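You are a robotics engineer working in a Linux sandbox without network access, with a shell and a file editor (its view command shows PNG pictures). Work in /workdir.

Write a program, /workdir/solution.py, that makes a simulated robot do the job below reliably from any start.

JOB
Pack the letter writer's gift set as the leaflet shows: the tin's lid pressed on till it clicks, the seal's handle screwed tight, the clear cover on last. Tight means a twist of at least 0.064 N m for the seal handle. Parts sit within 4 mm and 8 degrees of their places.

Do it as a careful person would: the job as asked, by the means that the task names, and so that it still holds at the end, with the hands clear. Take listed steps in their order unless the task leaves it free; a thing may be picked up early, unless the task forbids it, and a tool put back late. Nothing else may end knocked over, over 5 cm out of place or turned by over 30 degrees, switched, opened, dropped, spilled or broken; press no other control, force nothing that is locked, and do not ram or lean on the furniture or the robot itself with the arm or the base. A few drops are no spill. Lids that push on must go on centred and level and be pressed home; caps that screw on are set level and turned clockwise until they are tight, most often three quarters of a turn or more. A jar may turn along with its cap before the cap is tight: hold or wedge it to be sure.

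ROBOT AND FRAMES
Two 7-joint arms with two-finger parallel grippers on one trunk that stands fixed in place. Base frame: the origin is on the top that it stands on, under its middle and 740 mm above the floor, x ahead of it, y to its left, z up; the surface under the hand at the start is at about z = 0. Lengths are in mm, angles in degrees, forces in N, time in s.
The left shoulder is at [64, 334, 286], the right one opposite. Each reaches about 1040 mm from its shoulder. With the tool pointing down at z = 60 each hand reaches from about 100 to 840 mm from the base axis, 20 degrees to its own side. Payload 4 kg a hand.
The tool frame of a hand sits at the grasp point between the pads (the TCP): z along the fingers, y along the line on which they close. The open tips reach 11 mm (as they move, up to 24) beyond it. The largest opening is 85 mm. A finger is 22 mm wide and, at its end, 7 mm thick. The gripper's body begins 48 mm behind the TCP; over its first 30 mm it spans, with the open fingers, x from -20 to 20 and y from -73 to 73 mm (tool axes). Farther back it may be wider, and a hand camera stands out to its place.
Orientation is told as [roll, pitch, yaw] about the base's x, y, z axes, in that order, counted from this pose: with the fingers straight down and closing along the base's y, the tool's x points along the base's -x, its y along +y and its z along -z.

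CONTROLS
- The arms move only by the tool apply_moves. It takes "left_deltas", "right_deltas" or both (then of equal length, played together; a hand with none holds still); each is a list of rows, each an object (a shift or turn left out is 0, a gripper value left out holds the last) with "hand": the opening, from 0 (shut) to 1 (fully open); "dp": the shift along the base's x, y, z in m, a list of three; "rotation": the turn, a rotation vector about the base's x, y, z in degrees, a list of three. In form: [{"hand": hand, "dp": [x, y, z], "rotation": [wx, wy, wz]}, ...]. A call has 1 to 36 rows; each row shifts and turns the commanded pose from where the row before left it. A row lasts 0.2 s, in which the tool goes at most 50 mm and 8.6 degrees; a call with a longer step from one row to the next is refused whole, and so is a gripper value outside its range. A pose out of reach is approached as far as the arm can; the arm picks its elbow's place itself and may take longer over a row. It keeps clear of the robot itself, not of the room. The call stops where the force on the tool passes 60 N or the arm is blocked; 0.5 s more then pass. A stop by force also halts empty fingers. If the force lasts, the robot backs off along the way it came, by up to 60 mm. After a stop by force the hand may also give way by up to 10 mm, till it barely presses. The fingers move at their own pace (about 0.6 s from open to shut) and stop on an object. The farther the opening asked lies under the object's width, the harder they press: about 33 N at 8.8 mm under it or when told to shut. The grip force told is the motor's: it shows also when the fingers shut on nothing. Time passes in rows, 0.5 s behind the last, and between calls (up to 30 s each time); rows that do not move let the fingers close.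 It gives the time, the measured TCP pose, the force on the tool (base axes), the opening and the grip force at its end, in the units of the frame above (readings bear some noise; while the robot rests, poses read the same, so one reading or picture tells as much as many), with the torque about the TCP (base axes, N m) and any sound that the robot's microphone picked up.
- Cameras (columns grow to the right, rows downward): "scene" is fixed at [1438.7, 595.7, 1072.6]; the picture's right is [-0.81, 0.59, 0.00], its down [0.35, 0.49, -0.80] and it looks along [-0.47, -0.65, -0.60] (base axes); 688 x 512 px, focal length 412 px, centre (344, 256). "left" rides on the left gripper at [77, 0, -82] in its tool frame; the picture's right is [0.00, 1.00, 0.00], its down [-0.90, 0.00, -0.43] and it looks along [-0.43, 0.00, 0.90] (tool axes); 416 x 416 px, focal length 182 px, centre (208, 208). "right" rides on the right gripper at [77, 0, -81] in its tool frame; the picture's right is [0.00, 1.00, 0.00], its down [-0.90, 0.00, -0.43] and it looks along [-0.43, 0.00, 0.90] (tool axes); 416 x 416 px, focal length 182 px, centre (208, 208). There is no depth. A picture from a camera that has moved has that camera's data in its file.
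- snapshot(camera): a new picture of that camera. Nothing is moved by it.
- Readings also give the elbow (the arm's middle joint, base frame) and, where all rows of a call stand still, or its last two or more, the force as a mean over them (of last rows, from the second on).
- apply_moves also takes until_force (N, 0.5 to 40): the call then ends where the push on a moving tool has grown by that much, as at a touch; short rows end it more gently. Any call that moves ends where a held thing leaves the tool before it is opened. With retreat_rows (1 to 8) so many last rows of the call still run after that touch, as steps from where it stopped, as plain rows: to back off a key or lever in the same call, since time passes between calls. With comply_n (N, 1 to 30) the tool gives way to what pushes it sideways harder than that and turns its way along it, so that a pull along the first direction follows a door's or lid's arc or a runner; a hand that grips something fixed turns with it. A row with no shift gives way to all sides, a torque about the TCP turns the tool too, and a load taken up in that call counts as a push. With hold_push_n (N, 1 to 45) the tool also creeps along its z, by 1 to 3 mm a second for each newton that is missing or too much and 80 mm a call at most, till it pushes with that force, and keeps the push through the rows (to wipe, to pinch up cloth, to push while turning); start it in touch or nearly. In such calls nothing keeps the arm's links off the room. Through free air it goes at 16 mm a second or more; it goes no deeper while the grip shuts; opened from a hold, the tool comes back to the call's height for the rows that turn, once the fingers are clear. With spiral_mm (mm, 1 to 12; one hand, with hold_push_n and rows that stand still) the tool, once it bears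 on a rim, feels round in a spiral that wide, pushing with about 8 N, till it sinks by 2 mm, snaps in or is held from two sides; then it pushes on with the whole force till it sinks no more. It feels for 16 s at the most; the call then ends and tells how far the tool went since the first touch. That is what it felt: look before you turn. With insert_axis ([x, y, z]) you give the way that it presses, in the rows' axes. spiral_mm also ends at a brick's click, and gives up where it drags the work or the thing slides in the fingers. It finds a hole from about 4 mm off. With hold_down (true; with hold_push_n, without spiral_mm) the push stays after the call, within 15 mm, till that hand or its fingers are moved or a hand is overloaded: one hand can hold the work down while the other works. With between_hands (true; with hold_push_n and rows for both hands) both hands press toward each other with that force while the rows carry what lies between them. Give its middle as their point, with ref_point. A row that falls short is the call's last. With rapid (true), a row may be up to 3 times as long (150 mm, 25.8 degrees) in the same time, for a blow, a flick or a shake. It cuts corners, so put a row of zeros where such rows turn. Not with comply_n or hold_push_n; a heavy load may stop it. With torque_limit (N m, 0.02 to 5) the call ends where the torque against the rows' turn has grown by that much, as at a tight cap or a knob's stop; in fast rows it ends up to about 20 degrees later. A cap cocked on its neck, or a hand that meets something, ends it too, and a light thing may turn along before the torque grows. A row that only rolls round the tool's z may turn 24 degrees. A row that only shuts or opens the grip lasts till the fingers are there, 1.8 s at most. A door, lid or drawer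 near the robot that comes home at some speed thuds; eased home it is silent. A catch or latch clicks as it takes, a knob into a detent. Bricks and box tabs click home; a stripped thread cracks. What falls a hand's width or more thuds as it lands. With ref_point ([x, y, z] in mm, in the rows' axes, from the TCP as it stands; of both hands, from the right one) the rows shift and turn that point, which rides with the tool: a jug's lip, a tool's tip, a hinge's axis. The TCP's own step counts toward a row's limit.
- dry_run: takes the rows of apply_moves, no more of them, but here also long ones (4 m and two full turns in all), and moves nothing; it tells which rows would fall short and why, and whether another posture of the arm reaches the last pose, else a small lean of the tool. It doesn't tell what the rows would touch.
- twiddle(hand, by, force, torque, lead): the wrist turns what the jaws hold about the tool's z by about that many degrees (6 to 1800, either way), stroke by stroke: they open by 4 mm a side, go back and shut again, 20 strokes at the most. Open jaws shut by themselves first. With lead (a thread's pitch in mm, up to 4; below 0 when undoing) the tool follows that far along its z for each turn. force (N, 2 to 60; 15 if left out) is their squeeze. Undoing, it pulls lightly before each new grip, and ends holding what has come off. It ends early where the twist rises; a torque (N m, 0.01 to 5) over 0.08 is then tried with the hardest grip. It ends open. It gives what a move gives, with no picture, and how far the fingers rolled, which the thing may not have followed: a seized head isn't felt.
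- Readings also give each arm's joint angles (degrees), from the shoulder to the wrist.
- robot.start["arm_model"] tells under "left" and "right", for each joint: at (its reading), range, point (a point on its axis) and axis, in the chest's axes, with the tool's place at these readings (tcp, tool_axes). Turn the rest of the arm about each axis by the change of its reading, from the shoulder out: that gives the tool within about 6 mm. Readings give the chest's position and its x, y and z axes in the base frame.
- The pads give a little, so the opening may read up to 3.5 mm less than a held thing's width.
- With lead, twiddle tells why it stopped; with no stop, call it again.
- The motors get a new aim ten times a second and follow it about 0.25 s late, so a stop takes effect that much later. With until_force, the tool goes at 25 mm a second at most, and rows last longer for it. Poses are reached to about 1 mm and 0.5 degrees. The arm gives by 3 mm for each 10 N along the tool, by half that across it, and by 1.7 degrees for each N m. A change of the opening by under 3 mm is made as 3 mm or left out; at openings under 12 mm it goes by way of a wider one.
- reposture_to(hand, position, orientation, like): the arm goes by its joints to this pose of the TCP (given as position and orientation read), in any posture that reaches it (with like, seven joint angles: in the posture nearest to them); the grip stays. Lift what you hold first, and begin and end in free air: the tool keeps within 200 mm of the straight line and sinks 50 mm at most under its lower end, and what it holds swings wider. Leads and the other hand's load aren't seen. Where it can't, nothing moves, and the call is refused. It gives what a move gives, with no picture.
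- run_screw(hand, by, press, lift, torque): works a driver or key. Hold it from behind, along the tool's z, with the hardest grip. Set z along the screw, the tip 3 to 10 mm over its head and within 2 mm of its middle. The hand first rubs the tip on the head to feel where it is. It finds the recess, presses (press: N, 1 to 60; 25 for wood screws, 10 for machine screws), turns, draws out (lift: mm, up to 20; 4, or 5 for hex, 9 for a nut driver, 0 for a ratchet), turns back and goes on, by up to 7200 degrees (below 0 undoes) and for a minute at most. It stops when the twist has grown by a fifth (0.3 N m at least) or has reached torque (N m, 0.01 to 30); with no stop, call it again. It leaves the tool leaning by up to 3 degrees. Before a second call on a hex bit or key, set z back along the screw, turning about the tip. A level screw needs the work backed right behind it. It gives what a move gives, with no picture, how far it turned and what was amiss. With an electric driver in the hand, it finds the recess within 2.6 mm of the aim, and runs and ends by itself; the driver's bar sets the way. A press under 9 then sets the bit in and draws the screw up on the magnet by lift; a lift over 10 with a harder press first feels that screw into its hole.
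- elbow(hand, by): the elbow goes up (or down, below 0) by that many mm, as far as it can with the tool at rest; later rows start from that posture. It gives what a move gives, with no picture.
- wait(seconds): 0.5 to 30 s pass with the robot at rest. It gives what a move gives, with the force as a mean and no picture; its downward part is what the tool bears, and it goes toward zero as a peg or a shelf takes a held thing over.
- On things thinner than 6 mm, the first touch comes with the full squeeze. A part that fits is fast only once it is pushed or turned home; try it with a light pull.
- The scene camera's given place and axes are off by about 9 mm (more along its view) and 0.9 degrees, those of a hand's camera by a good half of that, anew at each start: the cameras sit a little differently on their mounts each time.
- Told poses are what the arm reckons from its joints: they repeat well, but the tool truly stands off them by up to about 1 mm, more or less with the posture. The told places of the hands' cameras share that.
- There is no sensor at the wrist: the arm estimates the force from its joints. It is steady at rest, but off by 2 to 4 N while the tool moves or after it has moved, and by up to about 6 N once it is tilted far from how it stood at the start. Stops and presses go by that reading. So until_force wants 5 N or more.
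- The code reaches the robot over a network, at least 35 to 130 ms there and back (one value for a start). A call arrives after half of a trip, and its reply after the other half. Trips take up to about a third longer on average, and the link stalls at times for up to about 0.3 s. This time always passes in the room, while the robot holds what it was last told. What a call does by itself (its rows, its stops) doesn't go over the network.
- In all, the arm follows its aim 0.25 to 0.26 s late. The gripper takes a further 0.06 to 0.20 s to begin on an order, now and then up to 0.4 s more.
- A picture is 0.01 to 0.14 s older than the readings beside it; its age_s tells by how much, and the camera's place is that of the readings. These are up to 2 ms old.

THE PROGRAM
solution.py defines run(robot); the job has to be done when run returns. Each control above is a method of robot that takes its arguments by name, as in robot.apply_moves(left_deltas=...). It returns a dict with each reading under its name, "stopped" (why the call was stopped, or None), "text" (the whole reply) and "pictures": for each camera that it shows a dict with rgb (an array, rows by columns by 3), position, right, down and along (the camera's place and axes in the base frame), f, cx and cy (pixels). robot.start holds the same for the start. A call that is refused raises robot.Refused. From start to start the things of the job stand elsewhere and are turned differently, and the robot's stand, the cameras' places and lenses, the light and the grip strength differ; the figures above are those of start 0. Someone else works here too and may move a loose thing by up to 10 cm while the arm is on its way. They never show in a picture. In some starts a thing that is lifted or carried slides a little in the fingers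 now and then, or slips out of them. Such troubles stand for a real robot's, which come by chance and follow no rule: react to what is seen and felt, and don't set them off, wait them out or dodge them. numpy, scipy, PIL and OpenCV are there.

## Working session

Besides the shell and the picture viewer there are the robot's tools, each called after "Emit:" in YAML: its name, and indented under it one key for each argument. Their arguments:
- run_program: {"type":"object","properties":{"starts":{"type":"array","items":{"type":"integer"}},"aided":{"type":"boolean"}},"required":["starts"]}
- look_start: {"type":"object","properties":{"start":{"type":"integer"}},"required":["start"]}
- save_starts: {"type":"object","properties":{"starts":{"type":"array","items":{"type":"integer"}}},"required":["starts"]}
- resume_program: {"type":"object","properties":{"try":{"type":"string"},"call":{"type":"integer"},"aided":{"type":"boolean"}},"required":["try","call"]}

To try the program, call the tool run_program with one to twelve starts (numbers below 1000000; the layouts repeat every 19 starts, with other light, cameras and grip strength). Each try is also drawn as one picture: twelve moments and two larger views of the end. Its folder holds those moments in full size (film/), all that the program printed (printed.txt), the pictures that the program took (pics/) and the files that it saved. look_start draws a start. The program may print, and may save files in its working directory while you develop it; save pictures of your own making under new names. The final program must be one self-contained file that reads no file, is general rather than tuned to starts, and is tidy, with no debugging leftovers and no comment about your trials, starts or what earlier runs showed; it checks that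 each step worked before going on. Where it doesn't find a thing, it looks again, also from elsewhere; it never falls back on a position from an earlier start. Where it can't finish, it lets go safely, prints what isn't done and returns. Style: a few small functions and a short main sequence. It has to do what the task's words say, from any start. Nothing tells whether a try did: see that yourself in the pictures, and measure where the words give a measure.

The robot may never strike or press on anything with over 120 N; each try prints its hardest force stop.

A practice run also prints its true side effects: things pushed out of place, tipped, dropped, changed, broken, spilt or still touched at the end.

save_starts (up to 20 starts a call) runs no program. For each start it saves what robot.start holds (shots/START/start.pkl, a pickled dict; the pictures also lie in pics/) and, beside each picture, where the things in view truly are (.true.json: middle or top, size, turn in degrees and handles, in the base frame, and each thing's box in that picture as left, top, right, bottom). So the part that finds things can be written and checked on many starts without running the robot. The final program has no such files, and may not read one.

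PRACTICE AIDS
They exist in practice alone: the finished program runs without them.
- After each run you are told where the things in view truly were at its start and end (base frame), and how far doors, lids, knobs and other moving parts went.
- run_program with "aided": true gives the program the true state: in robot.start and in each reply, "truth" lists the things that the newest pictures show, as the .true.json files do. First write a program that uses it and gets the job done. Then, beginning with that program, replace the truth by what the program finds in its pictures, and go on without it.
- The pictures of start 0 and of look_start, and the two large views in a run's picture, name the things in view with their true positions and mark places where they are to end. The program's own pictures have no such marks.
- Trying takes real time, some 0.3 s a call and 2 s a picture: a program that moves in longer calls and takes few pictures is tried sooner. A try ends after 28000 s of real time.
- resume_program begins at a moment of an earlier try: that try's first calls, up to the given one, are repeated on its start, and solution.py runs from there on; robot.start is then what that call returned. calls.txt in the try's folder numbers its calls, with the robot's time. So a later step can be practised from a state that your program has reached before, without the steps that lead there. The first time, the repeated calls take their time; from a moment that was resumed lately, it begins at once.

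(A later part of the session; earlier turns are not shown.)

```bash
cd /workdir/dev; ls; cat build.sh; wc -l p*.py; cat p0_geom.py p1_set.py
```

```text
__pycache__
ba.pkl
ba.py
base.py
build.sh
data.py
leaf.py
lib.py
m1.py
m2.py
mech.py
old
p0_geom.py
p1_set.py
p2_hand.py
p3_view.py
p4_parts.py
p5_plan.py
p6_job.py
rec.py
sheet.py
show.py
stats.py
t1.py
t10.py
t11.py
t12.py
t2.py
t3.py
t4.py
t5.py
t6.py
t7.py
t8.py
t9.py
trays.pkl
u.py
x1.py
cd /workdir/dev; cat p0_geom.py p1_set.py p2_hand.py p3_view.py $(ls p4_*.py 2>/dev/null) p5_plan.py p6_job.py > lib.py
(cat lib.py; echo "import sys; sys.path.insert(0,'/workdir/dev')"; cat $1) > ../solution.py
python3 -c "import ast;ast.parse(open('/workdir/solution.py').read())"
  110 p0_geom.py
  140 p1_set.py
  193 p2_hand.py
  211 p3_view.py
  161 p4_parts.py
  193 p5_plan.py
  294 p6_job.py
 1302 total
"""Packs the letter writer's gift set as its leaflet shows.

Lengths are in mm, angles in degrees; a pose is a 4x4 matrix in the base frame.
The tray's frame has x toward its front (away from the leaflet) and its origin on the table.
"""
import itertools
from contextlib import suppress
from dataclasses import dataclass, field
from functools import cache, cached_property

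import cv2
import numpy as np
from scipy.ndimage import maximum_filter1d
from scipy.spatial.transform import Rotation


# ---------------------------------------------------------------- geometry

def frame(x=0.0, y=0.0, z=0.0, yaw=0.0, pitch=0.0, roll=0.0):
    pose = np.eye(4)
    pose[:3, :3] = Rotation.from_euler("xyz", [roll, pitch, yaw], degrees=True).as_matrix()
    pose[:3, 3] = x, y, z
    return pose


DOWN = np.diag([-1.0, 1.0, -1.0, 1.0])
inv = np.linalg.inv


def apply(pose, points):
    return np.asarray(points, float) @ pose[:3, :3].T + pose[:3, 3]


def shifted(pose, x=0.0, y=0.0, z=0.0):
    return frame(x, y, z) @ pose


def nudged(pose, change):
    """The pose after a shift and a turn (rotation vector) in its own axes."""
    step = np.eye(4)
    step[:3, :3] = Rotation.from_rotvec(change[3:6], degrees=True).as_matrix()
    step[:3, 3] = change[:3]
    return pose @ step


def wrap(angle):
    return (angle + 180.0) % 360.0 - 180.0


def heading(vector):
    return np.degrees(np.arctan2(vector[1], vector[0]))


def gap(a, b):
    return np.linalg.norm(a[:2, 3] - b[:2, 3])


def tilt(pose):
    return np.degrees(np.arccos(np.clip(pose[2, 2], -1.0, 1.0)))


def tool_angles(pose):
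    """Yaw, pitch and roll of a tool pose, as the robot tells them."""
    x, y, z = (pose @ DOWN)[:3, :3].T
    return np.array([heading(x), -np.degrees(np.arcsin(np.clip(x[2], -1.0, 1.0))), heading([z[2], y[2]])])


def between(start, goal, share):
    """The pose that lies a share of the way from start to goal."""
    change = inv(start) @ goal
    return nudged(start, share * np.r_[change[:3, 3], Rotation.from_matrix(change[:3, :3]).as_rotvec(degrees=True)])


def unit(vectors):
    return vectors / np.maximum(np.linalg.norm(vectors, axis=-1, keepdims=True), 1e-9)


def ring(radius, z, count=24):
    angle = np.arange(count) * 2 * np.pi / count
    return np.c_[radius * np.cos(angle), radius * np.sin(angle), np.full(count, float(z))]


def lathe(*profile):
    """Corner points of a convex turned solid, given as (radius, height) pairs."""
    return np.vstack([ring(radius, z) for radius, z in profile])


def block(length, width, height, bevel=0.0):
    """Corner points of a box with rounded edges that stands on z = 0."""
    signs = np.array(list(itertools.product((-1, 1), repeat=3)))
    ball = np.array([v for v in itertools.product((0, 1), repeat=3) if any(v)], float)
    ball *= bevel / np.linalg.norm(ball, axis=1, keepdims=True)
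    corner = np.array([length, width, height]) / 2 - bevel + ball
    return np.unique((signs[:, None] * corner).reshape(-1, 3), axis=0) + [0, 0, height / 2]


def lattice(*axes):
    return np.stack(np.meshgrid(*axes, indexing="ij"), -1).reshape(-1, len(axes)).astype(float)


def solve(misses, start, tolerance, stiffness, rounds=3):
    """Robust least squares; stiffness draws each unknown toward zero."""
    values, stiffness = np.array(start, float), np.square(stiffness) * np.ones(len(start))
    for _ in range(rounds):
        miss = misses(values)
        slopes = np.array([misses(values + 0.01 * axis) - miss for axis in np.eye(len(values))]) / 0.01
        weighted = slopes / (1 + (miss / tolerance) ** 2)
        values -= np.linalg.solve(weighted @ slopes.T + np.diag(stiffness), weighted @ miss + stiffness * values)
    return values, misses(values)



# ---------------------------------------------------------------- the gift set

TRAY_SIZE, TRAY_TOP, POCKET_FLOOR = (150.0, 230.0), 20.0, 12.0
BOTTLE_POCKETS = [(-45.0, -88.0 + 42.0 * i) for i in range(4)]
STICK_POCKETS = [(30.0, -98.0 + 29.0 * i) for i in range(4)]
TIN_POCKET, DIE_POCKET, POST = (-45.0, 86.0), (30.0, 28.0), (35.0, 84.0)
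LEAFLET_SIZE, LEAFLET_LEAN = (420.0, 297.0), 27.5
WORK_AREA = (-340.0, -480.0), (290.0, 560.0)        # corners in the tray's frame

# Ranges of hue, saturation and value in a picture that is evened out to TABLE_COLOUR.
TABLE_COLOUR = np.array([1.0, 0.89, 0.72])
COLOURS = {
    "table": (29, 43, 0.235, 0.37, 0.4, 1.35),
    "red": (345, 371, 0.36, 1, 0, 9),
    "pink": (340, 376, 0.17, 0.45, 0.7, 9),
    "orange": (14, 28, 0.5, 1, 1.0, 9),
    "brown": (13, 29, 0.34, 1, 0, 1.0),
    "gold": (35, 50, 0.52, 1, 0, 9),
    "glint": (44, 66, 0.1, 1, 1.3, 9),
    "green": (62, 146, 0.12, 1, 0, 1.3),
    "teal": (146, 200, 0.15, 1, 0, 9),
    "blue": (205, 256, 0.1, 1, 0, 9),
    "purple": (257, 320, 0.12, 1, 0, 9),
    "black": (0, 360, 0, 0.24, 0, 0.68),
    "steel": (0, 360, 0, 0.22, 0.5, 9),
    "white": (20, 66, 0, 0.23, 1.1, 9),
}


@dataclass(eq=False)
class Shape:
    solids: list        # convex pieces as corner points; the part stands on z = 0
    size: tuple         # length, width, height
    turns: int          # how often it looks the same in a full turn; 0 if it is round
    widths: tuple       # between the fingers, across y and across x; one value for a round grip
    pinch: float        # height of the fingertips over its foot
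    waist: float = 0.0  # where on its axis it is taken when it lies; 0 if that makes no difference
    slack: float = 5.2  # stopped farther over its place than this, it has caught on a rim
    hole: float = 0.0   # radius of its bore
    clear: tuple = ()   # pieces that no picture shows


STICK = Shape([block(70, 15, 15, 1.0)], (70, 15, 15), 2, (15, 70), 6.5)
BOTTLE = Shape([block(30, 30, 30, 3.0), lathe((11, 30), (11, 45), (10, 46))], (30, 30, 46), 4, (30, 30), 15, waist=19)
DIE = Shape([block(24, 24, 14, 0.5), lathe((3, 14), (3, 23))], (24, 24, 24), 4, (24, 24), 6.5, waist=8)
TIN = Shape([lathe((18.7, 0), (18.7, 21))], (38, 38, 22), 0, (38,), 10, waist=12)
LID = Shape([lathe((19.7, 0), (19.7, 9), (19, 10))], (40, 40, 10), 0, (40,), 2, slack=2.9)
HANDLE = Shape([lathe((9.5, 0), (9.5, 10)), lathe((7.5, 10), (7.5, 14)), lathe((7.5, 14), (12, 24), (12, 35), (6, 41))],
               (24, 24, 41), 0, (24,), 20, waist=28.5, slack=2.9)
ROLL = Shape([lathe((21, 0), (21, 15))], (42, 42, 15), 0, (42,), 3, waist=8, hole=16.0)
COVER = Shape([block(155.2, 15.8, 0.4) + [0, 0, 67.3], lathe((11, 68), (12.9, 79), (12.9, 89), (11.5, 90.5))],
              (158, 238, 91), 2, (26,), 72, clear=(block(158, 238, 68),))


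@dataclass(eq=False)
class Part:
    name: str
    shape: Shape
    colours: tuple      # the first of them always shows
    place: tuple        # of its foot, in the tray's frame
    pose: np.ndarray = None
    last_seen: np.ndarray = None
    packed: bool = False

    def lose(self):
        self.last_seen, self.pose = self.last_seen if self.pose is None else self.middle(), None

    def solids(self, pose=None):
        return [apply(self.pose if pose is None else pose, solid) for solid in (*self.shape.solids, *self.shape.clear)]

    def middle(self, pose=None):
        return apply(self.pose if pose is None else pose, [0, 0, self.shape.size[2] / 2])


def gift_set():
    """The parts in the leaflet's order."""
    parts = [Part(f"{colour} wax stick", STICK, (colour,), (*pocket, POCKET_FLOOR))
             for colour, pocket in zip(("red", "gold", "purple", "white"), STICK_POCKETS)]
    inks = ("blue", "black", "steel"), ("green", "black", "steel"), ("black", "steel"), ("orange", "brown", "steel")
    parts += [Part(f"{colours[0]} ink bottle", BOTTLE, colours, (*pocket, POCKET_FLOOR))
              for colours, pocket in zip(inks, BOTTLE_POCKETS)]
    parts += [Part("seal die", DIE, ("gold", "glint"), (*DIE_POCKET, POCKET_FLOOR)),
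              Part("nib tin", TIN, ("steel", "gold", "glint"), (*TIN_POCKET, POCKET_FLOOR)),
              Part("seal handle", HANDLE, ("brown", "gold", "glint"), (*DIE_POCKET, 31.0)),
              Part("tin lid", LID, ("red", "brown"), (*TIN_POCKET, 29.0))]
    parts += [Part(f"{name} tape roll", ROLL, (colour,), (*POST, TRAY_TOP + 15.0 * i))
              for i, (name, colour) in enumerate((("teal", "teal"), ("pink", "pink"), ("yellow", "gold")))]
    return parts + [Part("clear cover", COVER, ("gold", "glint", "red", "pink"), (0.0, 0.0, 8.0))]


@dataclass
class Bench:
    """What is known about the table and the things on it."""
    hands: list
    parts: list = field(default_factory=gift_set)
    tray: np.ndarray = None
    leaflet: np.ndarray = None      # on its lower edge, z up along the sheet

    def known(self):
        return [part for part in self.parts if part.pose is not None]

    def missing(self):
        return [part for part in self.parts if part.pose is None]

    def beneath(self, part):
        """The parts that this one is put on."""
        return [other for other in self.parts[:self.parts.index(part)] if other.place[:2] == part.place[:2]]

    def place(self, part):
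        return self.tray @ frame(*part.place)

    def beside_tray(self, point):
        """How far a point lies outside the tray's outline."""
        return np.max(np.abs(apply(inv(self.tray), point)[:2]) - np.divide(TRAY_SIZE, 2))

    def move_tray(self, pose):
        for part in self.parts:
            if part.packed:
                part.pose = pose @ inv(self.tray) @ part.pose
        self.tray = pose

    def tray_solid(self):
        return apply(self.tray, block(TRAY_SIZE[0] + 8, TRAY_SIZE[1] + 8, TRAY_TOP))

    def post_solid(self):
        return apply(self.tray @ frame(*POST), lathe((14, TRAY_TOP), (14, 62)))

    def fixtures(self):
        """Convex solids round the camera mast, the arms' feet and the leaflet."""
        solids = [lathe((52, 0), (52, 45)), lathe((20, 0), (20, 800)), block(186, 54, 47) + [-17, 0, 45]]
        solids += [lathe((50, 0), (50, 340)) + [*hand.shoulder[:2], 0] for hand in self.hands]
        if self.leaflet is not None:
            width, height = LEAFLET_SIZE
            backward = -np.sin(np.radians(LEAFLET_LEAN)) * unit(self.leaflet[:3, 0] * [1, 1, 0])
            for up in np.arange(0, height, 5.0):
                front = apply(self.leaflet, lattice([2], (-width / 2 - 2, width / 2 + 2), [up]))
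                solids.append(np.vstack([front, front + (height + 10 - up) * backward]) + [0, 0, 5])
        return solids
```

```bash
cd /workdir/dev; cat p2_hand.py p3_view.py
```

```text
# ---------------------------------------------------------------- the hands

FULL_OPENING, CAMERA_AHEAD = 85.0, 77.0
UPPER_ARM, FOREARM, WRIST_TO_TCP = 420.8, 314.3, 309.5
BRISK, CAREFUL, CREEPING = 46.0, 22.0, 3.5      # mm in a row


class Trouble(Exception):
    """A step went wrong; the caller looks again and decides what to do."""


def tip_reach(opening):
    """How far the fingertips stand beyond the TCP."""
    return np.sqrt(57.0 ** 2 - (opening / 2 - 5.4) ** 2) - 32.4


@cache
def finger_points(opening):
    """Points on the two fingers and their links, in the tool's frame."""
    tip, inner = tip_reach(opening), opening / 2
    sections = [(tip - back, 11.0, inner, inner + thick)
                for back, thick in ((0, 7), (6, 7), (12, 7.5), (19, 9), (25, 13), (31, 17), (38, 21))]
    sections += [(tip - 48, 19.0, inner, inner + 28), (-38.0, 20.0, inner / 2, 44 + opening / 3)]
    return np.vstack([lattice(np.linspace(-x, x, 5), side * np.linspace(near, far, 3), [z])
                      for z, x, near, far in sections for side in (-1, 1)])


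BODY_POINTS = np.vstack([lattice((-20, 0, 20), np.linspace(-73, 73, 11), (-48, -78)),
                         *[ring(radius, -back, 16) for radius, back in ((38, 72), (42, 105), (47, 150),
                                                                        (48, 200), (48, 250), (50, 310))],
                         lattice((45, 60, 80, 100), (-25, 0, 25), (-68, -90, -115))])


@dataclass
class Load:
    part: Part
    width: float
    hold: np.ndarray        # the part's pose in the tool's frame
    pictured: np.ndarray    # the same, as the camera last saw it


def stepped(poses, step):
    """The way through the poses, with one pose for each row."""
    way = poses[:1]
    for start, goal in zip(poses, poses[1:]):
        turn = np.degrees(Rotation.from_matrix((inv(start) @ goal)[:3, :3]).magnitude())
        count = int(np.ceil(max(np.linalg.norm((goal - start)[:3, 3]) / (step + 2), turn / 8.2, 1)))
        way += [between(start, goal, (i + 1) / count) for i in range(count)]
    return way


class Hand:
    """One arm with its gripper and camera."""

    def __init__(self, robot, side):
        self.robot, self.side = robot, side
        model = robot.start["arm_model"][side]
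        self.shoulder = np.array([*model["point"][0][:2], robot.start["chest position"][2]])
        self.spin = -np.sign(np.dot(model["axis"][6], np.array(model["tool_axes"])[2]))
        self.home = self.from_polar(400.0, 20.0 * np.sign(self.shoulder[1]), 340.0, 0.0)
        self.mount, self.table_colour = np.zeros(6), None
        self.jaws, self.load, self.clicked = FULL_OPENING, None, False
        self.read(robot.start)
        self.aim = self.pose

    def wrist(self, pose):
        return apply(pose, [0, 0, -WRIST_TO_TCP]) - self.shoulder

    def polar(self, pose):
        """The wrist's distance and bearing from the shoulder, the height, the last joint's turn, pitch and roll."""
        wrist, (yaw, pitch, roll) = self.wrist(pose), tool_angles(pose)
        near = self.last_joint if pose is self.aim else 0.0
        turn = near + wrap(yaw - heading(wrist) - 180.0 - near)
        return np.array([np.hypot(*wrist[:2]), heading(wrist), pose[2, 3], turn, pitch, roll])

    def from_polar(self, radius, bearing, z, turn, pitch=0.0, roll=0.0):
        axes = frame(yaw=bearing + 180.0 + turn, pitch=pitch, roll=roll) @ DOWN
        wrist = apply(frame(*self.shoulder, bearing), [radius, 0, 0])
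        return shifted(axes, *(wrist + WRIST_TO_TCP * axes[:3, 2])[:2], z)

    def swing(self, start, goal, bulge, step):
        """Poses that take the wrist round the shoulder, farther out by bulge halfway."""
        first, last = self.polar(start), self.polar(goal)

        def poses(count):
            return [self.from_polar(*(first + share * (last - first) + np.sin(np.pi * share) * bulge * np.eye(6)[0]))
                    for share in np.linspace(0, 1, count + 1)]
        return poses(int(np.ceil(8 * max(np.max([gap(a, b) for a, b in itertools.pairwise(poses(8))]) / step,
                                         np.linalg.norm((last - first)[3:] + [(last - first)[1], 0, 0]) / 64, 0.1))))

    def reaches(self, pose):
        """Whether the arm gets to a pose, and keeps off the camera mast."""
        wrist = self.wrist(pose)
        along = np.clip(-self.shoulder[:2] @ wrist[:2] / (wrist[:2] @ wrist[:2]), 0, 1)
        return (245 < np.linalg.norm(wrist) < 725 and np.hypot(*wrist[:2]) > 150
                and np.hypot(*(self.shoulder + along * wrist)[:2]) > 95)

    def strain(self, pose):
        """How awkward a tool pose is for the arm; infinite where it can't be had."""
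        wrist, turn = self.wrist(pose), abs(self.polar(pose)[3])
        if turn > 155 or not self.reaches(pose):
            return np.inf
        reach, inward = np.linalg.norm(wrist), max(-unit(wrist[:2]) @ pose[:2, 2], 0)
        return (turn / 100) ** 4 + (max(reach - 600, 0) / 70) ** 2 + (max(340 - reach, 0) / 60) ** 2 + 12 * inward ** 4

    def hull(self, pose, opening):
        """Points on the fingers, the gripper's body and the forearm."""
        wrist = self.wrist(pose)
        reach = np.linalg.norm(wrist)
        bend = np.arccos(np.clip((FOREARM ** 2 + reach ** 2 - UPPER_ARM ** 2) / (2 * FOREARM * reach), -1, 1))
        rise = bend - np.arcsin(wrist[2] / reach)
        to_elbow = np.r_[-np.cos(rise) * unit(wrist[:2]), np.sin(rise)]
        forearm = [self.shoulder + wrist + length * to_elbow + ring(55, -40, 8) for length in (60, 130, 200)]
        return np.vstack([apply(pose, finger_points(round(opening))), apply(pose, BODY_POINTS) - [0, 0, 5], *forearm])

    def read(self, reply):
        roll, pitch, yaw = reply[f"{self.side}_orientation"]
        self.pose = frame(*reply[f"{self.side}_position"], yaw, pitch, roll) @ DOWN
        self.opening = reply[f"{self.side}_opening"]
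        self.last_joint = self.spin * reply[f"{self.side}_joint angles"][6]

    def call(self, control, **arguments):
        """Uses a control that moves the arm, and follows the hand and its load; returns the reply."""
        try:
            reply = getattr(self.robot, control)(**arguments)
        except self.robot.Refused as refusal:
            raise Trouble(f"the {self.side} hand refused: {refusal}") from refusal
        self.read(reply)
        self.clicked |= any(sound in reply["text"] for sound in ("snap", "click"))
        if reply["stopped"] or np.linalg.norm((self.pose - self.aim)[:3, 3]) > 4:
            self.aim = self.pose
        if self.load:
            self.load.part.pose = self.pose @ self.load.hold
            if self.opening < self.load.width - 6 or "left the tool" in reply["text"]:
                self.load.part.lose()
                self.load = None
                raise Trouble("it slipped out of the fingers")
        return reply

    def rows(self, way):
        """Rows along the way, in whole tenths so that no rounding error adds up."""
        rows, position, axes = [], way[0][:3, 3], Rotation.from_matrix(way[0][:3, :3])
        for pose in way[1:]:
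            shift = np.round(pose[:3, 3] - position, 1)
            turn = np.round((Rotation.from_matrix(pose[:3, :3]) * axes.inv()).as_rotvec(degrees=True), 1)
            position, axes = position + shift, Rotation.from_rotvec(turn, degrees=True) * axes
            rows.append({"hand": self.jaws / FULL_OPENING, "dp": (shift / 1000).tolist(), "rotation": turn.tolist()})
        return {f"{self.side}_deltas": rows}

    def play(self, poses, step=BRISK, **options):
        """Moves through the poses; returns why it stopped, or None."""
        way = stepped([self.aim, *poses], step)
        for first in range(0, len(way) - 1, 36):
            piece = way[first:first + 37]
            self.aim = piece[-1]
            stopped = self.call("apply_moves", **self.rows(piece), **options)["stopped"]
            if stopped:
                return stopped
        return None

    def move(self, *poses):
        """Moves through free air, and makes sure of getting there."""
        for way in (poses, poses[-1:]):
            stopped = self.play(way, CAREFUL if self.load else BRISK)
            miss = np.linalg.norm((self.pose - poses[-1])[:3, 3])
            if stopped or miss > 15:
                break
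            self.aim = between(self.aim, self.pose, 0.4)
            if miss < 3:
                return
        raise Trouble(f"the {self.side} hand did not get there ({stopped or 'it fell short'})")

    def feel(self, pose):
        """Creeps to a pose, or until it touches; returns how far over it the tool stays."""
        self.play([pose], CREEPING, until_force=7.0)
        self.aim = shifted(self.pose, z=self.aim[2, 3] - self.pose[2, 3])
        return self.pose[2, 3] - pose[2, 3]

    def grip(self, opening):
        self.jaws = float(np.clip(opening, 0.0, FULL_OPENING))
        self.play([self.aim])

    def can_follow(self, poses):
        way = [self.aim, *poses[::-len(poses) // 35][::-1]]
        try:
            return "every row is in reach" in self.robot.dry_run(**self.rows(way))["text"]
        except self.robot.Refused:
            return False

    def look(self):
        return View(self.robot.snapshot(camera=self.side)["pictures"][self.side], self)


# ---------------------------------------------------------------- pictures

class View:
    """A picture of a hand's camera, with the camera's place corrected by the hand's calibration."""

    def __init__(self, picture, hand):
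        self.hand, self.tool, self.opening = hand, hand.pose, hand.opening
        self.told = np.eye(4)
        self.told[:3] = np.array([picture[key] for key in ("right", "down", "along", "position")]).T
        self.focal, self.centre = picture["f"], np.array([picture["cx"], picture["cy"]]) - 0.5
        self.rgb = cv2.GaussianBlur(np.asarray(picture["rgb"], np.float32), (0, 0), 0.7)
        self.calibrate(hand.mount)

    def calibrate(self, mount):
        self.camera = nudged(self.told, mount)
        self.eye = self.camera[:3, 3]

    def project(self, points):
        local = (points - self.eye) @ self.camera[:3, :3]
        return self.centre + self.focal * local[..., :2] / np.maximum(local[..., 2:], 1.0)

    def ground(self, pixels, z=0.0):
        """Where the rays through the pixels meet the level z."""
        slope = (np.asarray(pixels, float) - self.centre) / self.focal
        rays = np.concatenate([slope, np.ones_like(slope[..., :1])], -1) @ self.camera[:3, :3].T
        return self.eye + rays * (z - self.eye[2]) / np.minimum(rays[..., 2:], -1e-3)

    def mask(self, solids, grow=0):
        """The pixels that convex solids cover."""
        mask = np.zeros(self.rgb.shape[:2], np.uint8)
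        for solid in solids:
            pixels = self.project(solid[(solid - self.eye) @ self.camera[:3, 2] > 15])
            if len(pixels) > 2:
                cv2.fillConvexPoly(mask, cv2.convexHull(np.round(pixels * 8).astype(np.int32)), 1, shift=3)
        return grown(mask, grow)

    @cached_property
    def free(self):
        """The pixels that the hand's own gripper does not hide."""
        points = apply(self.tool, finger_points(round(self.opening))).reshape(-1, 2, 15, 3)
        hidden = self.mask(points[first:first + 2, side].reshape(-1, 3)
                           for side in (0, 1) for first in range(len(points) - 1))
        hidden[320:] = hidden[0] = hidden[:, [0, -1]] = True
        return ~grown(hidden, 2)

    @cached_property
    def hsv(self):
        """Hue, saturation and value, evened out so that the table has TABLE_COLOUR everywhere."""
        ratio = (self.rgb + 4) / (self.hand.table_colour + 4)
        cast = np.ptp(ratio, axis=2) / ratio.mean(2)
        is_table = (np.exp(-(cast / 0.05) ** 2) * (ratio.mean(2) > 0.5) * self.free)[..., None]
        near = cv2.GaussianBlur(np.dstack([ratio * is_table, is_table]).astype(np.float32), (0, 0), 22) + 0.02
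        evened = ratio * near[..., 3:] / near[..., :3] * TABLE_COLOUR
        return cv2.cvtColor(evened.astype(np.float32), cv2.COLOR_RGB2HSV)

    def coloured(self, *names):
        hue, saturation, value = np.moveaxis(self.hsv, 2, 0)
        return np.any([((hue - h0) % 360 <= h1 - h0) & (s0 <= saturation) & (saturation <= s1) & (v0 <= value) & (value <= v1)
                       for h0, h1, s0, s1, v0, v1 in map(COLOURS.get, names)], axis=0)


def grown(mask, pixels):
    """The mask made wider, or narrower for a count below zero."""
    kernel = cv2.getStructuringElement(cv2.MORPH_ELLIPSE, (2 * abs(pixels) + 1,) * 2)
    return (cv2.dilate if pixels > 0 else cv2.erode)(mask.astype(np.uint8), kernel) > 0


def sample(image, pixels, mode=cv2.INTER_LINEAR):
    pixels = np.clip(pixels, -1e4, 1e4).astype(np.float32)
    if pixels.ndim == 2:
        return sample(image, pixels[None], mode)[0]
    return cv2.remap(image, pixels[..., 0], pixels[..., 1], mode)


def within(mask, pixels):
    return sample(mask.view(np.uint8), pixels, cv2.INTER_NEAREST) > 0


def find_steps(image, pixels, normals, reach, level):
    """Looks along each normal for the steepest rise in level(colours); returns its pixel and its strength."""
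    along = np.arange(-reach - 1.0, reach + 1.01, 0.25)
    profile = level(sample(image, pixels[:, None] + along[:, None] * normals[:, None], cv2.INTER_CUBIC))
    response, along = profile[:, 4:] - profile[:, :-4], along[2:-2]
    best = response.argmax(1)
    inner = np.clip(best, 2, len(along) - 3)
    before, peak, after = (response[np.arange(len(best)), inner + k] for k in (-2, 0, 2))
    offset = along[inner] + 0.25 * (before - after) / np.minimum(before - 2 * peak + after, -1e-3)
    return pixels + np.clip(offset, -reach, reach)[:, None] * normals, np.where(best == inner, peak, 0.0)


def contrast(colours):
    """The greatest difference so far from the colour at which each row begins."""
    return np.maximum.accumulate(np.linalg.norm(colours - colours[:, :1], axis=2), axis=1)


def rectangle_rim(x, y, length, width, spacing=5.0):
    """Points on a level rectangle's sides with their outward normals."""
    rims = []
    for axis, sign in itertools.product((0, 1), (-1, 1)):
        half, across = (length / 2, width / 2)[axis], (width / 2, length / 2)[axis] - 2.5
        rim = np.zeros((int(2 * across / spacing) + 1, 4))
        rim[:, axis], rim[:, 1 - axis], rim[:, 2 + axis] = sign * half, np.linspace(-across, across, len(rim)), sign
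        rims.append(rim + [x, y, 0, 0])
    return np.vstack(rims)


def tray_rims():
    """Points on the edges of the tray's top, with normals that point onto the bright top."""
    circle = ring(1.0, 0)[:, :2]
    rims = np.vstack([rectangle_rim(0, 0, *TRAY_SIZE) * [1, 1, -1, -1], rectangle_rim(*DIE_POCKET, 25.8, 25.8),
                      *[rectangle_rim(*pocket, 31.7, 31.7) for pocket in BOTTLE_POCKETS],
                      *[rectangle_rim(*pocket, 71.8, 16.8) for pocket in STICK_POCKETS],
                      np.c_[TIN_POCKET + 19.7 * circle, circle]])
    return np.c_[rims[:, :2], np.full(len(rims), TRAY_TOP)], np.c_[rims[:, 2:], np.zeros(len(rims))]


RIM_POINTS, RIM_NORMALS = tray_rims()


def match_rims(view, free, tray, reach):
    """Pairs points of the tray's rims with the edges that a picture shows."""
    pixels = view.project(apply(tray, RIM_POINTS))
    along = view.project(apply(tray, RIM_POINTS + 0.1 * np.cross([0, 0, 1], RIM_NORMALS))) - pixels
    onto = view.project(apply(tray, RIM_POINTS + 0.1 * RIM_NORMALS)) - pixels
    normals = unit(along[:, ::-1] * [1, -1])
    normals *= np.sign((normals * onto).sum(1, keepdims=True))
    found, strength = find_steps(view.rgb, pixels, normals, reach, lambda colours: colours.mean(2))
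    good = (strength > 5) & within(free, pixels)
    return RIM_POINTS[good], found[good], normals[good]


def level_change(x, y, yaw):
    return np.array([x, y, 0, 0, 0, yaw])


def fit_tray(views, tray, reaches, mount=None, hiding=()):
    """Fits the tray's pose, and the camera's mount if one is given; also tells what share of the rims fits."""
    def misses(unknown):
        moved = nudged(tray, level_change(*unknown[:3]))
        if mount is not None:
            for view in views:
                view.calibrate(unknown[3:])
        return np.concatenate([((view.project(apply(moved, points)) - found) * normals).sum(1)
                               for view, (points, found, normals) in zip(views, matches)])

    unknown = np.zeros(3) if mount is None else np.r_[np.zeros(3), mount]
    stiffness = [0.3, 0.3, 3.0] if mount is None else [0.1, 0.1, 0.3, 0.4, 0.4, 0.4, 3.0, 3.0, 3.0]
    frees = [view.free & ~view.mask(hiding, 1) for view in views]
    for reach in reaches:
        moved = nudged(tray, level_change(*unknown[:3]))
        matches = [match_rims(view, free, moved, reach) for view, free in zip(views, frees)]
        unknown, miss = solve(misses, unknown, reach / 5, stiffness)
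    shown = sum(within(free, view.project(apply(moved, RIM_POINTS))).sum() for view, free in zip(views, frees))
    return nudged(tray, level_change(*unknown[:3])), unknown[3:], np.sum(np.abs(miss) < 0.6) / max(shown, 80)


def tray_pattern(scale):
    """The tray's top as seen from above: bright, with dark pockets."""
    pattern = np.zeros((170, 250), np.float32)
    pattern[10:160, 10:240] = 1
    pockets = [(p, 32, 32) for p in BOTTLE_POCKETS] + [(p, 72, 17) for p in STICK_POCKETS] + [(DIE_POCKET, 26, 26)]
    for (x, y), length, width in pockets:
        pattern[int(85 + x - length / 2):int(85 + x + length / 2), int(125 + y - width / 2):int(125 + y + width / 2)] = 0
    for (x, y), radius in ((TIN_POCKET, 20), (POST, 14)):
        cv2.circle(pattern, (int(125 + y), int(85 + x)), radius, 0, -1)
    return cv2.resize(pattern, None, fx=1 / scale, fy=1 / scale, interpolation=cv2.INTER_AREA)


def search_tray(view, scale=3.0):
    """The pose of the best match for the tray anywhere in a picture."""
    pattern, grey, finds = tray_pattern(scale), view.rgb.mean(2), []
    span = np.arange(-480, 480, scale)
    plane = lattice(span, span, [TRAY_TOP]).reshape(len(span), len(span), 3)
    for yaw in range(0, 360, 4):
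        points = apply(frame(*view.ground([208, 150])[:2], 0, yaw), plane)
        top = sample(grey, view.project(points))
        likeness = cv2.matchTemplate(np.where(top > 0, top, 100).astype(np.float32), pattern, cv2.TM_CCOEFF_NORMED)
        row, column = np.unravel_index(likeness.argmax(), likeness.shape)
        middle = points[row + pattern.shape[0] // 2, column + pattern.shape[1] // 2]
        finds.append((likeness[row, column], frame(*middle[:2], 0, yaw)))
    return max(finds, key=lambda find: find[0])[1]


def table_colour(views, tray):
    """The colour that a camera gives to the table round the tray."""
    rim = rectangle_rim(0, 0, TRAY_SIZE[0] + 70, TRAY_SIZE[1] + 70)[:, :2]
    pixels = [view.project(apply(tray, np.c_[rim, np.zeros(len(rim))])) for view in views]
    colours = np.vstack([sample(view.rgb, spots)[within(view.free, spots)] for view, spots in zip(views, pixels)])
    brightness = colours.mean(1, keepdims=True)
    return np.median(colours / brightness, axis=0) * np.median(brightness)


def find_leaflet(views, tray):
    """The leaflet's pose: paper, which is paler than the table, within its edges and none beyond them."""
    width, height = LEAFLET_SIZE
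    along, up = np.linspace(-0.48, 0.48, 30) * width, np.linspace(0.03, 0.6, 12) * height
    inside = np.vstack([lattice([0], along, [5]), lattice([0], (5 - width / 2, width / 2 - 5), up)])
    outside = np.vstack([lattice([5], along, [-5]), lattice([0], (-5 - width / 2, width / 2 + 5), up)])
    best = np.array([-140.0, 0.0, 0.0])
    for steps in ((8, 8, 2.5), (2, 1, 0.7)):
        trials = best + lattice(np.arange(-8, 9), np.arange(-18, 19), np.arange(-6, 7)) * steps
        poses = [tray @ frame(x, y, 0, yaw, -LEAFLET_LEAN) for x, y, yaw in trials]
        inner, outer = (np.array([apply(pose, points) for pose in poses]) for points in (inside, outside))
        score = np.zeros(len(poses))
        for view in views:
            pale = np.clip((0.26 - view.hsv[..., 1]) / 0.06, 0, 1)
            a, b = view.project(inner), view.project(outer)
            score += ((sample(pale, a) - sample(pale, b)) * within(view.free, a) * within(view.free, b)).sum(1)
        best = trials[score.argmax()]
    return poses[score.argmax()]
```

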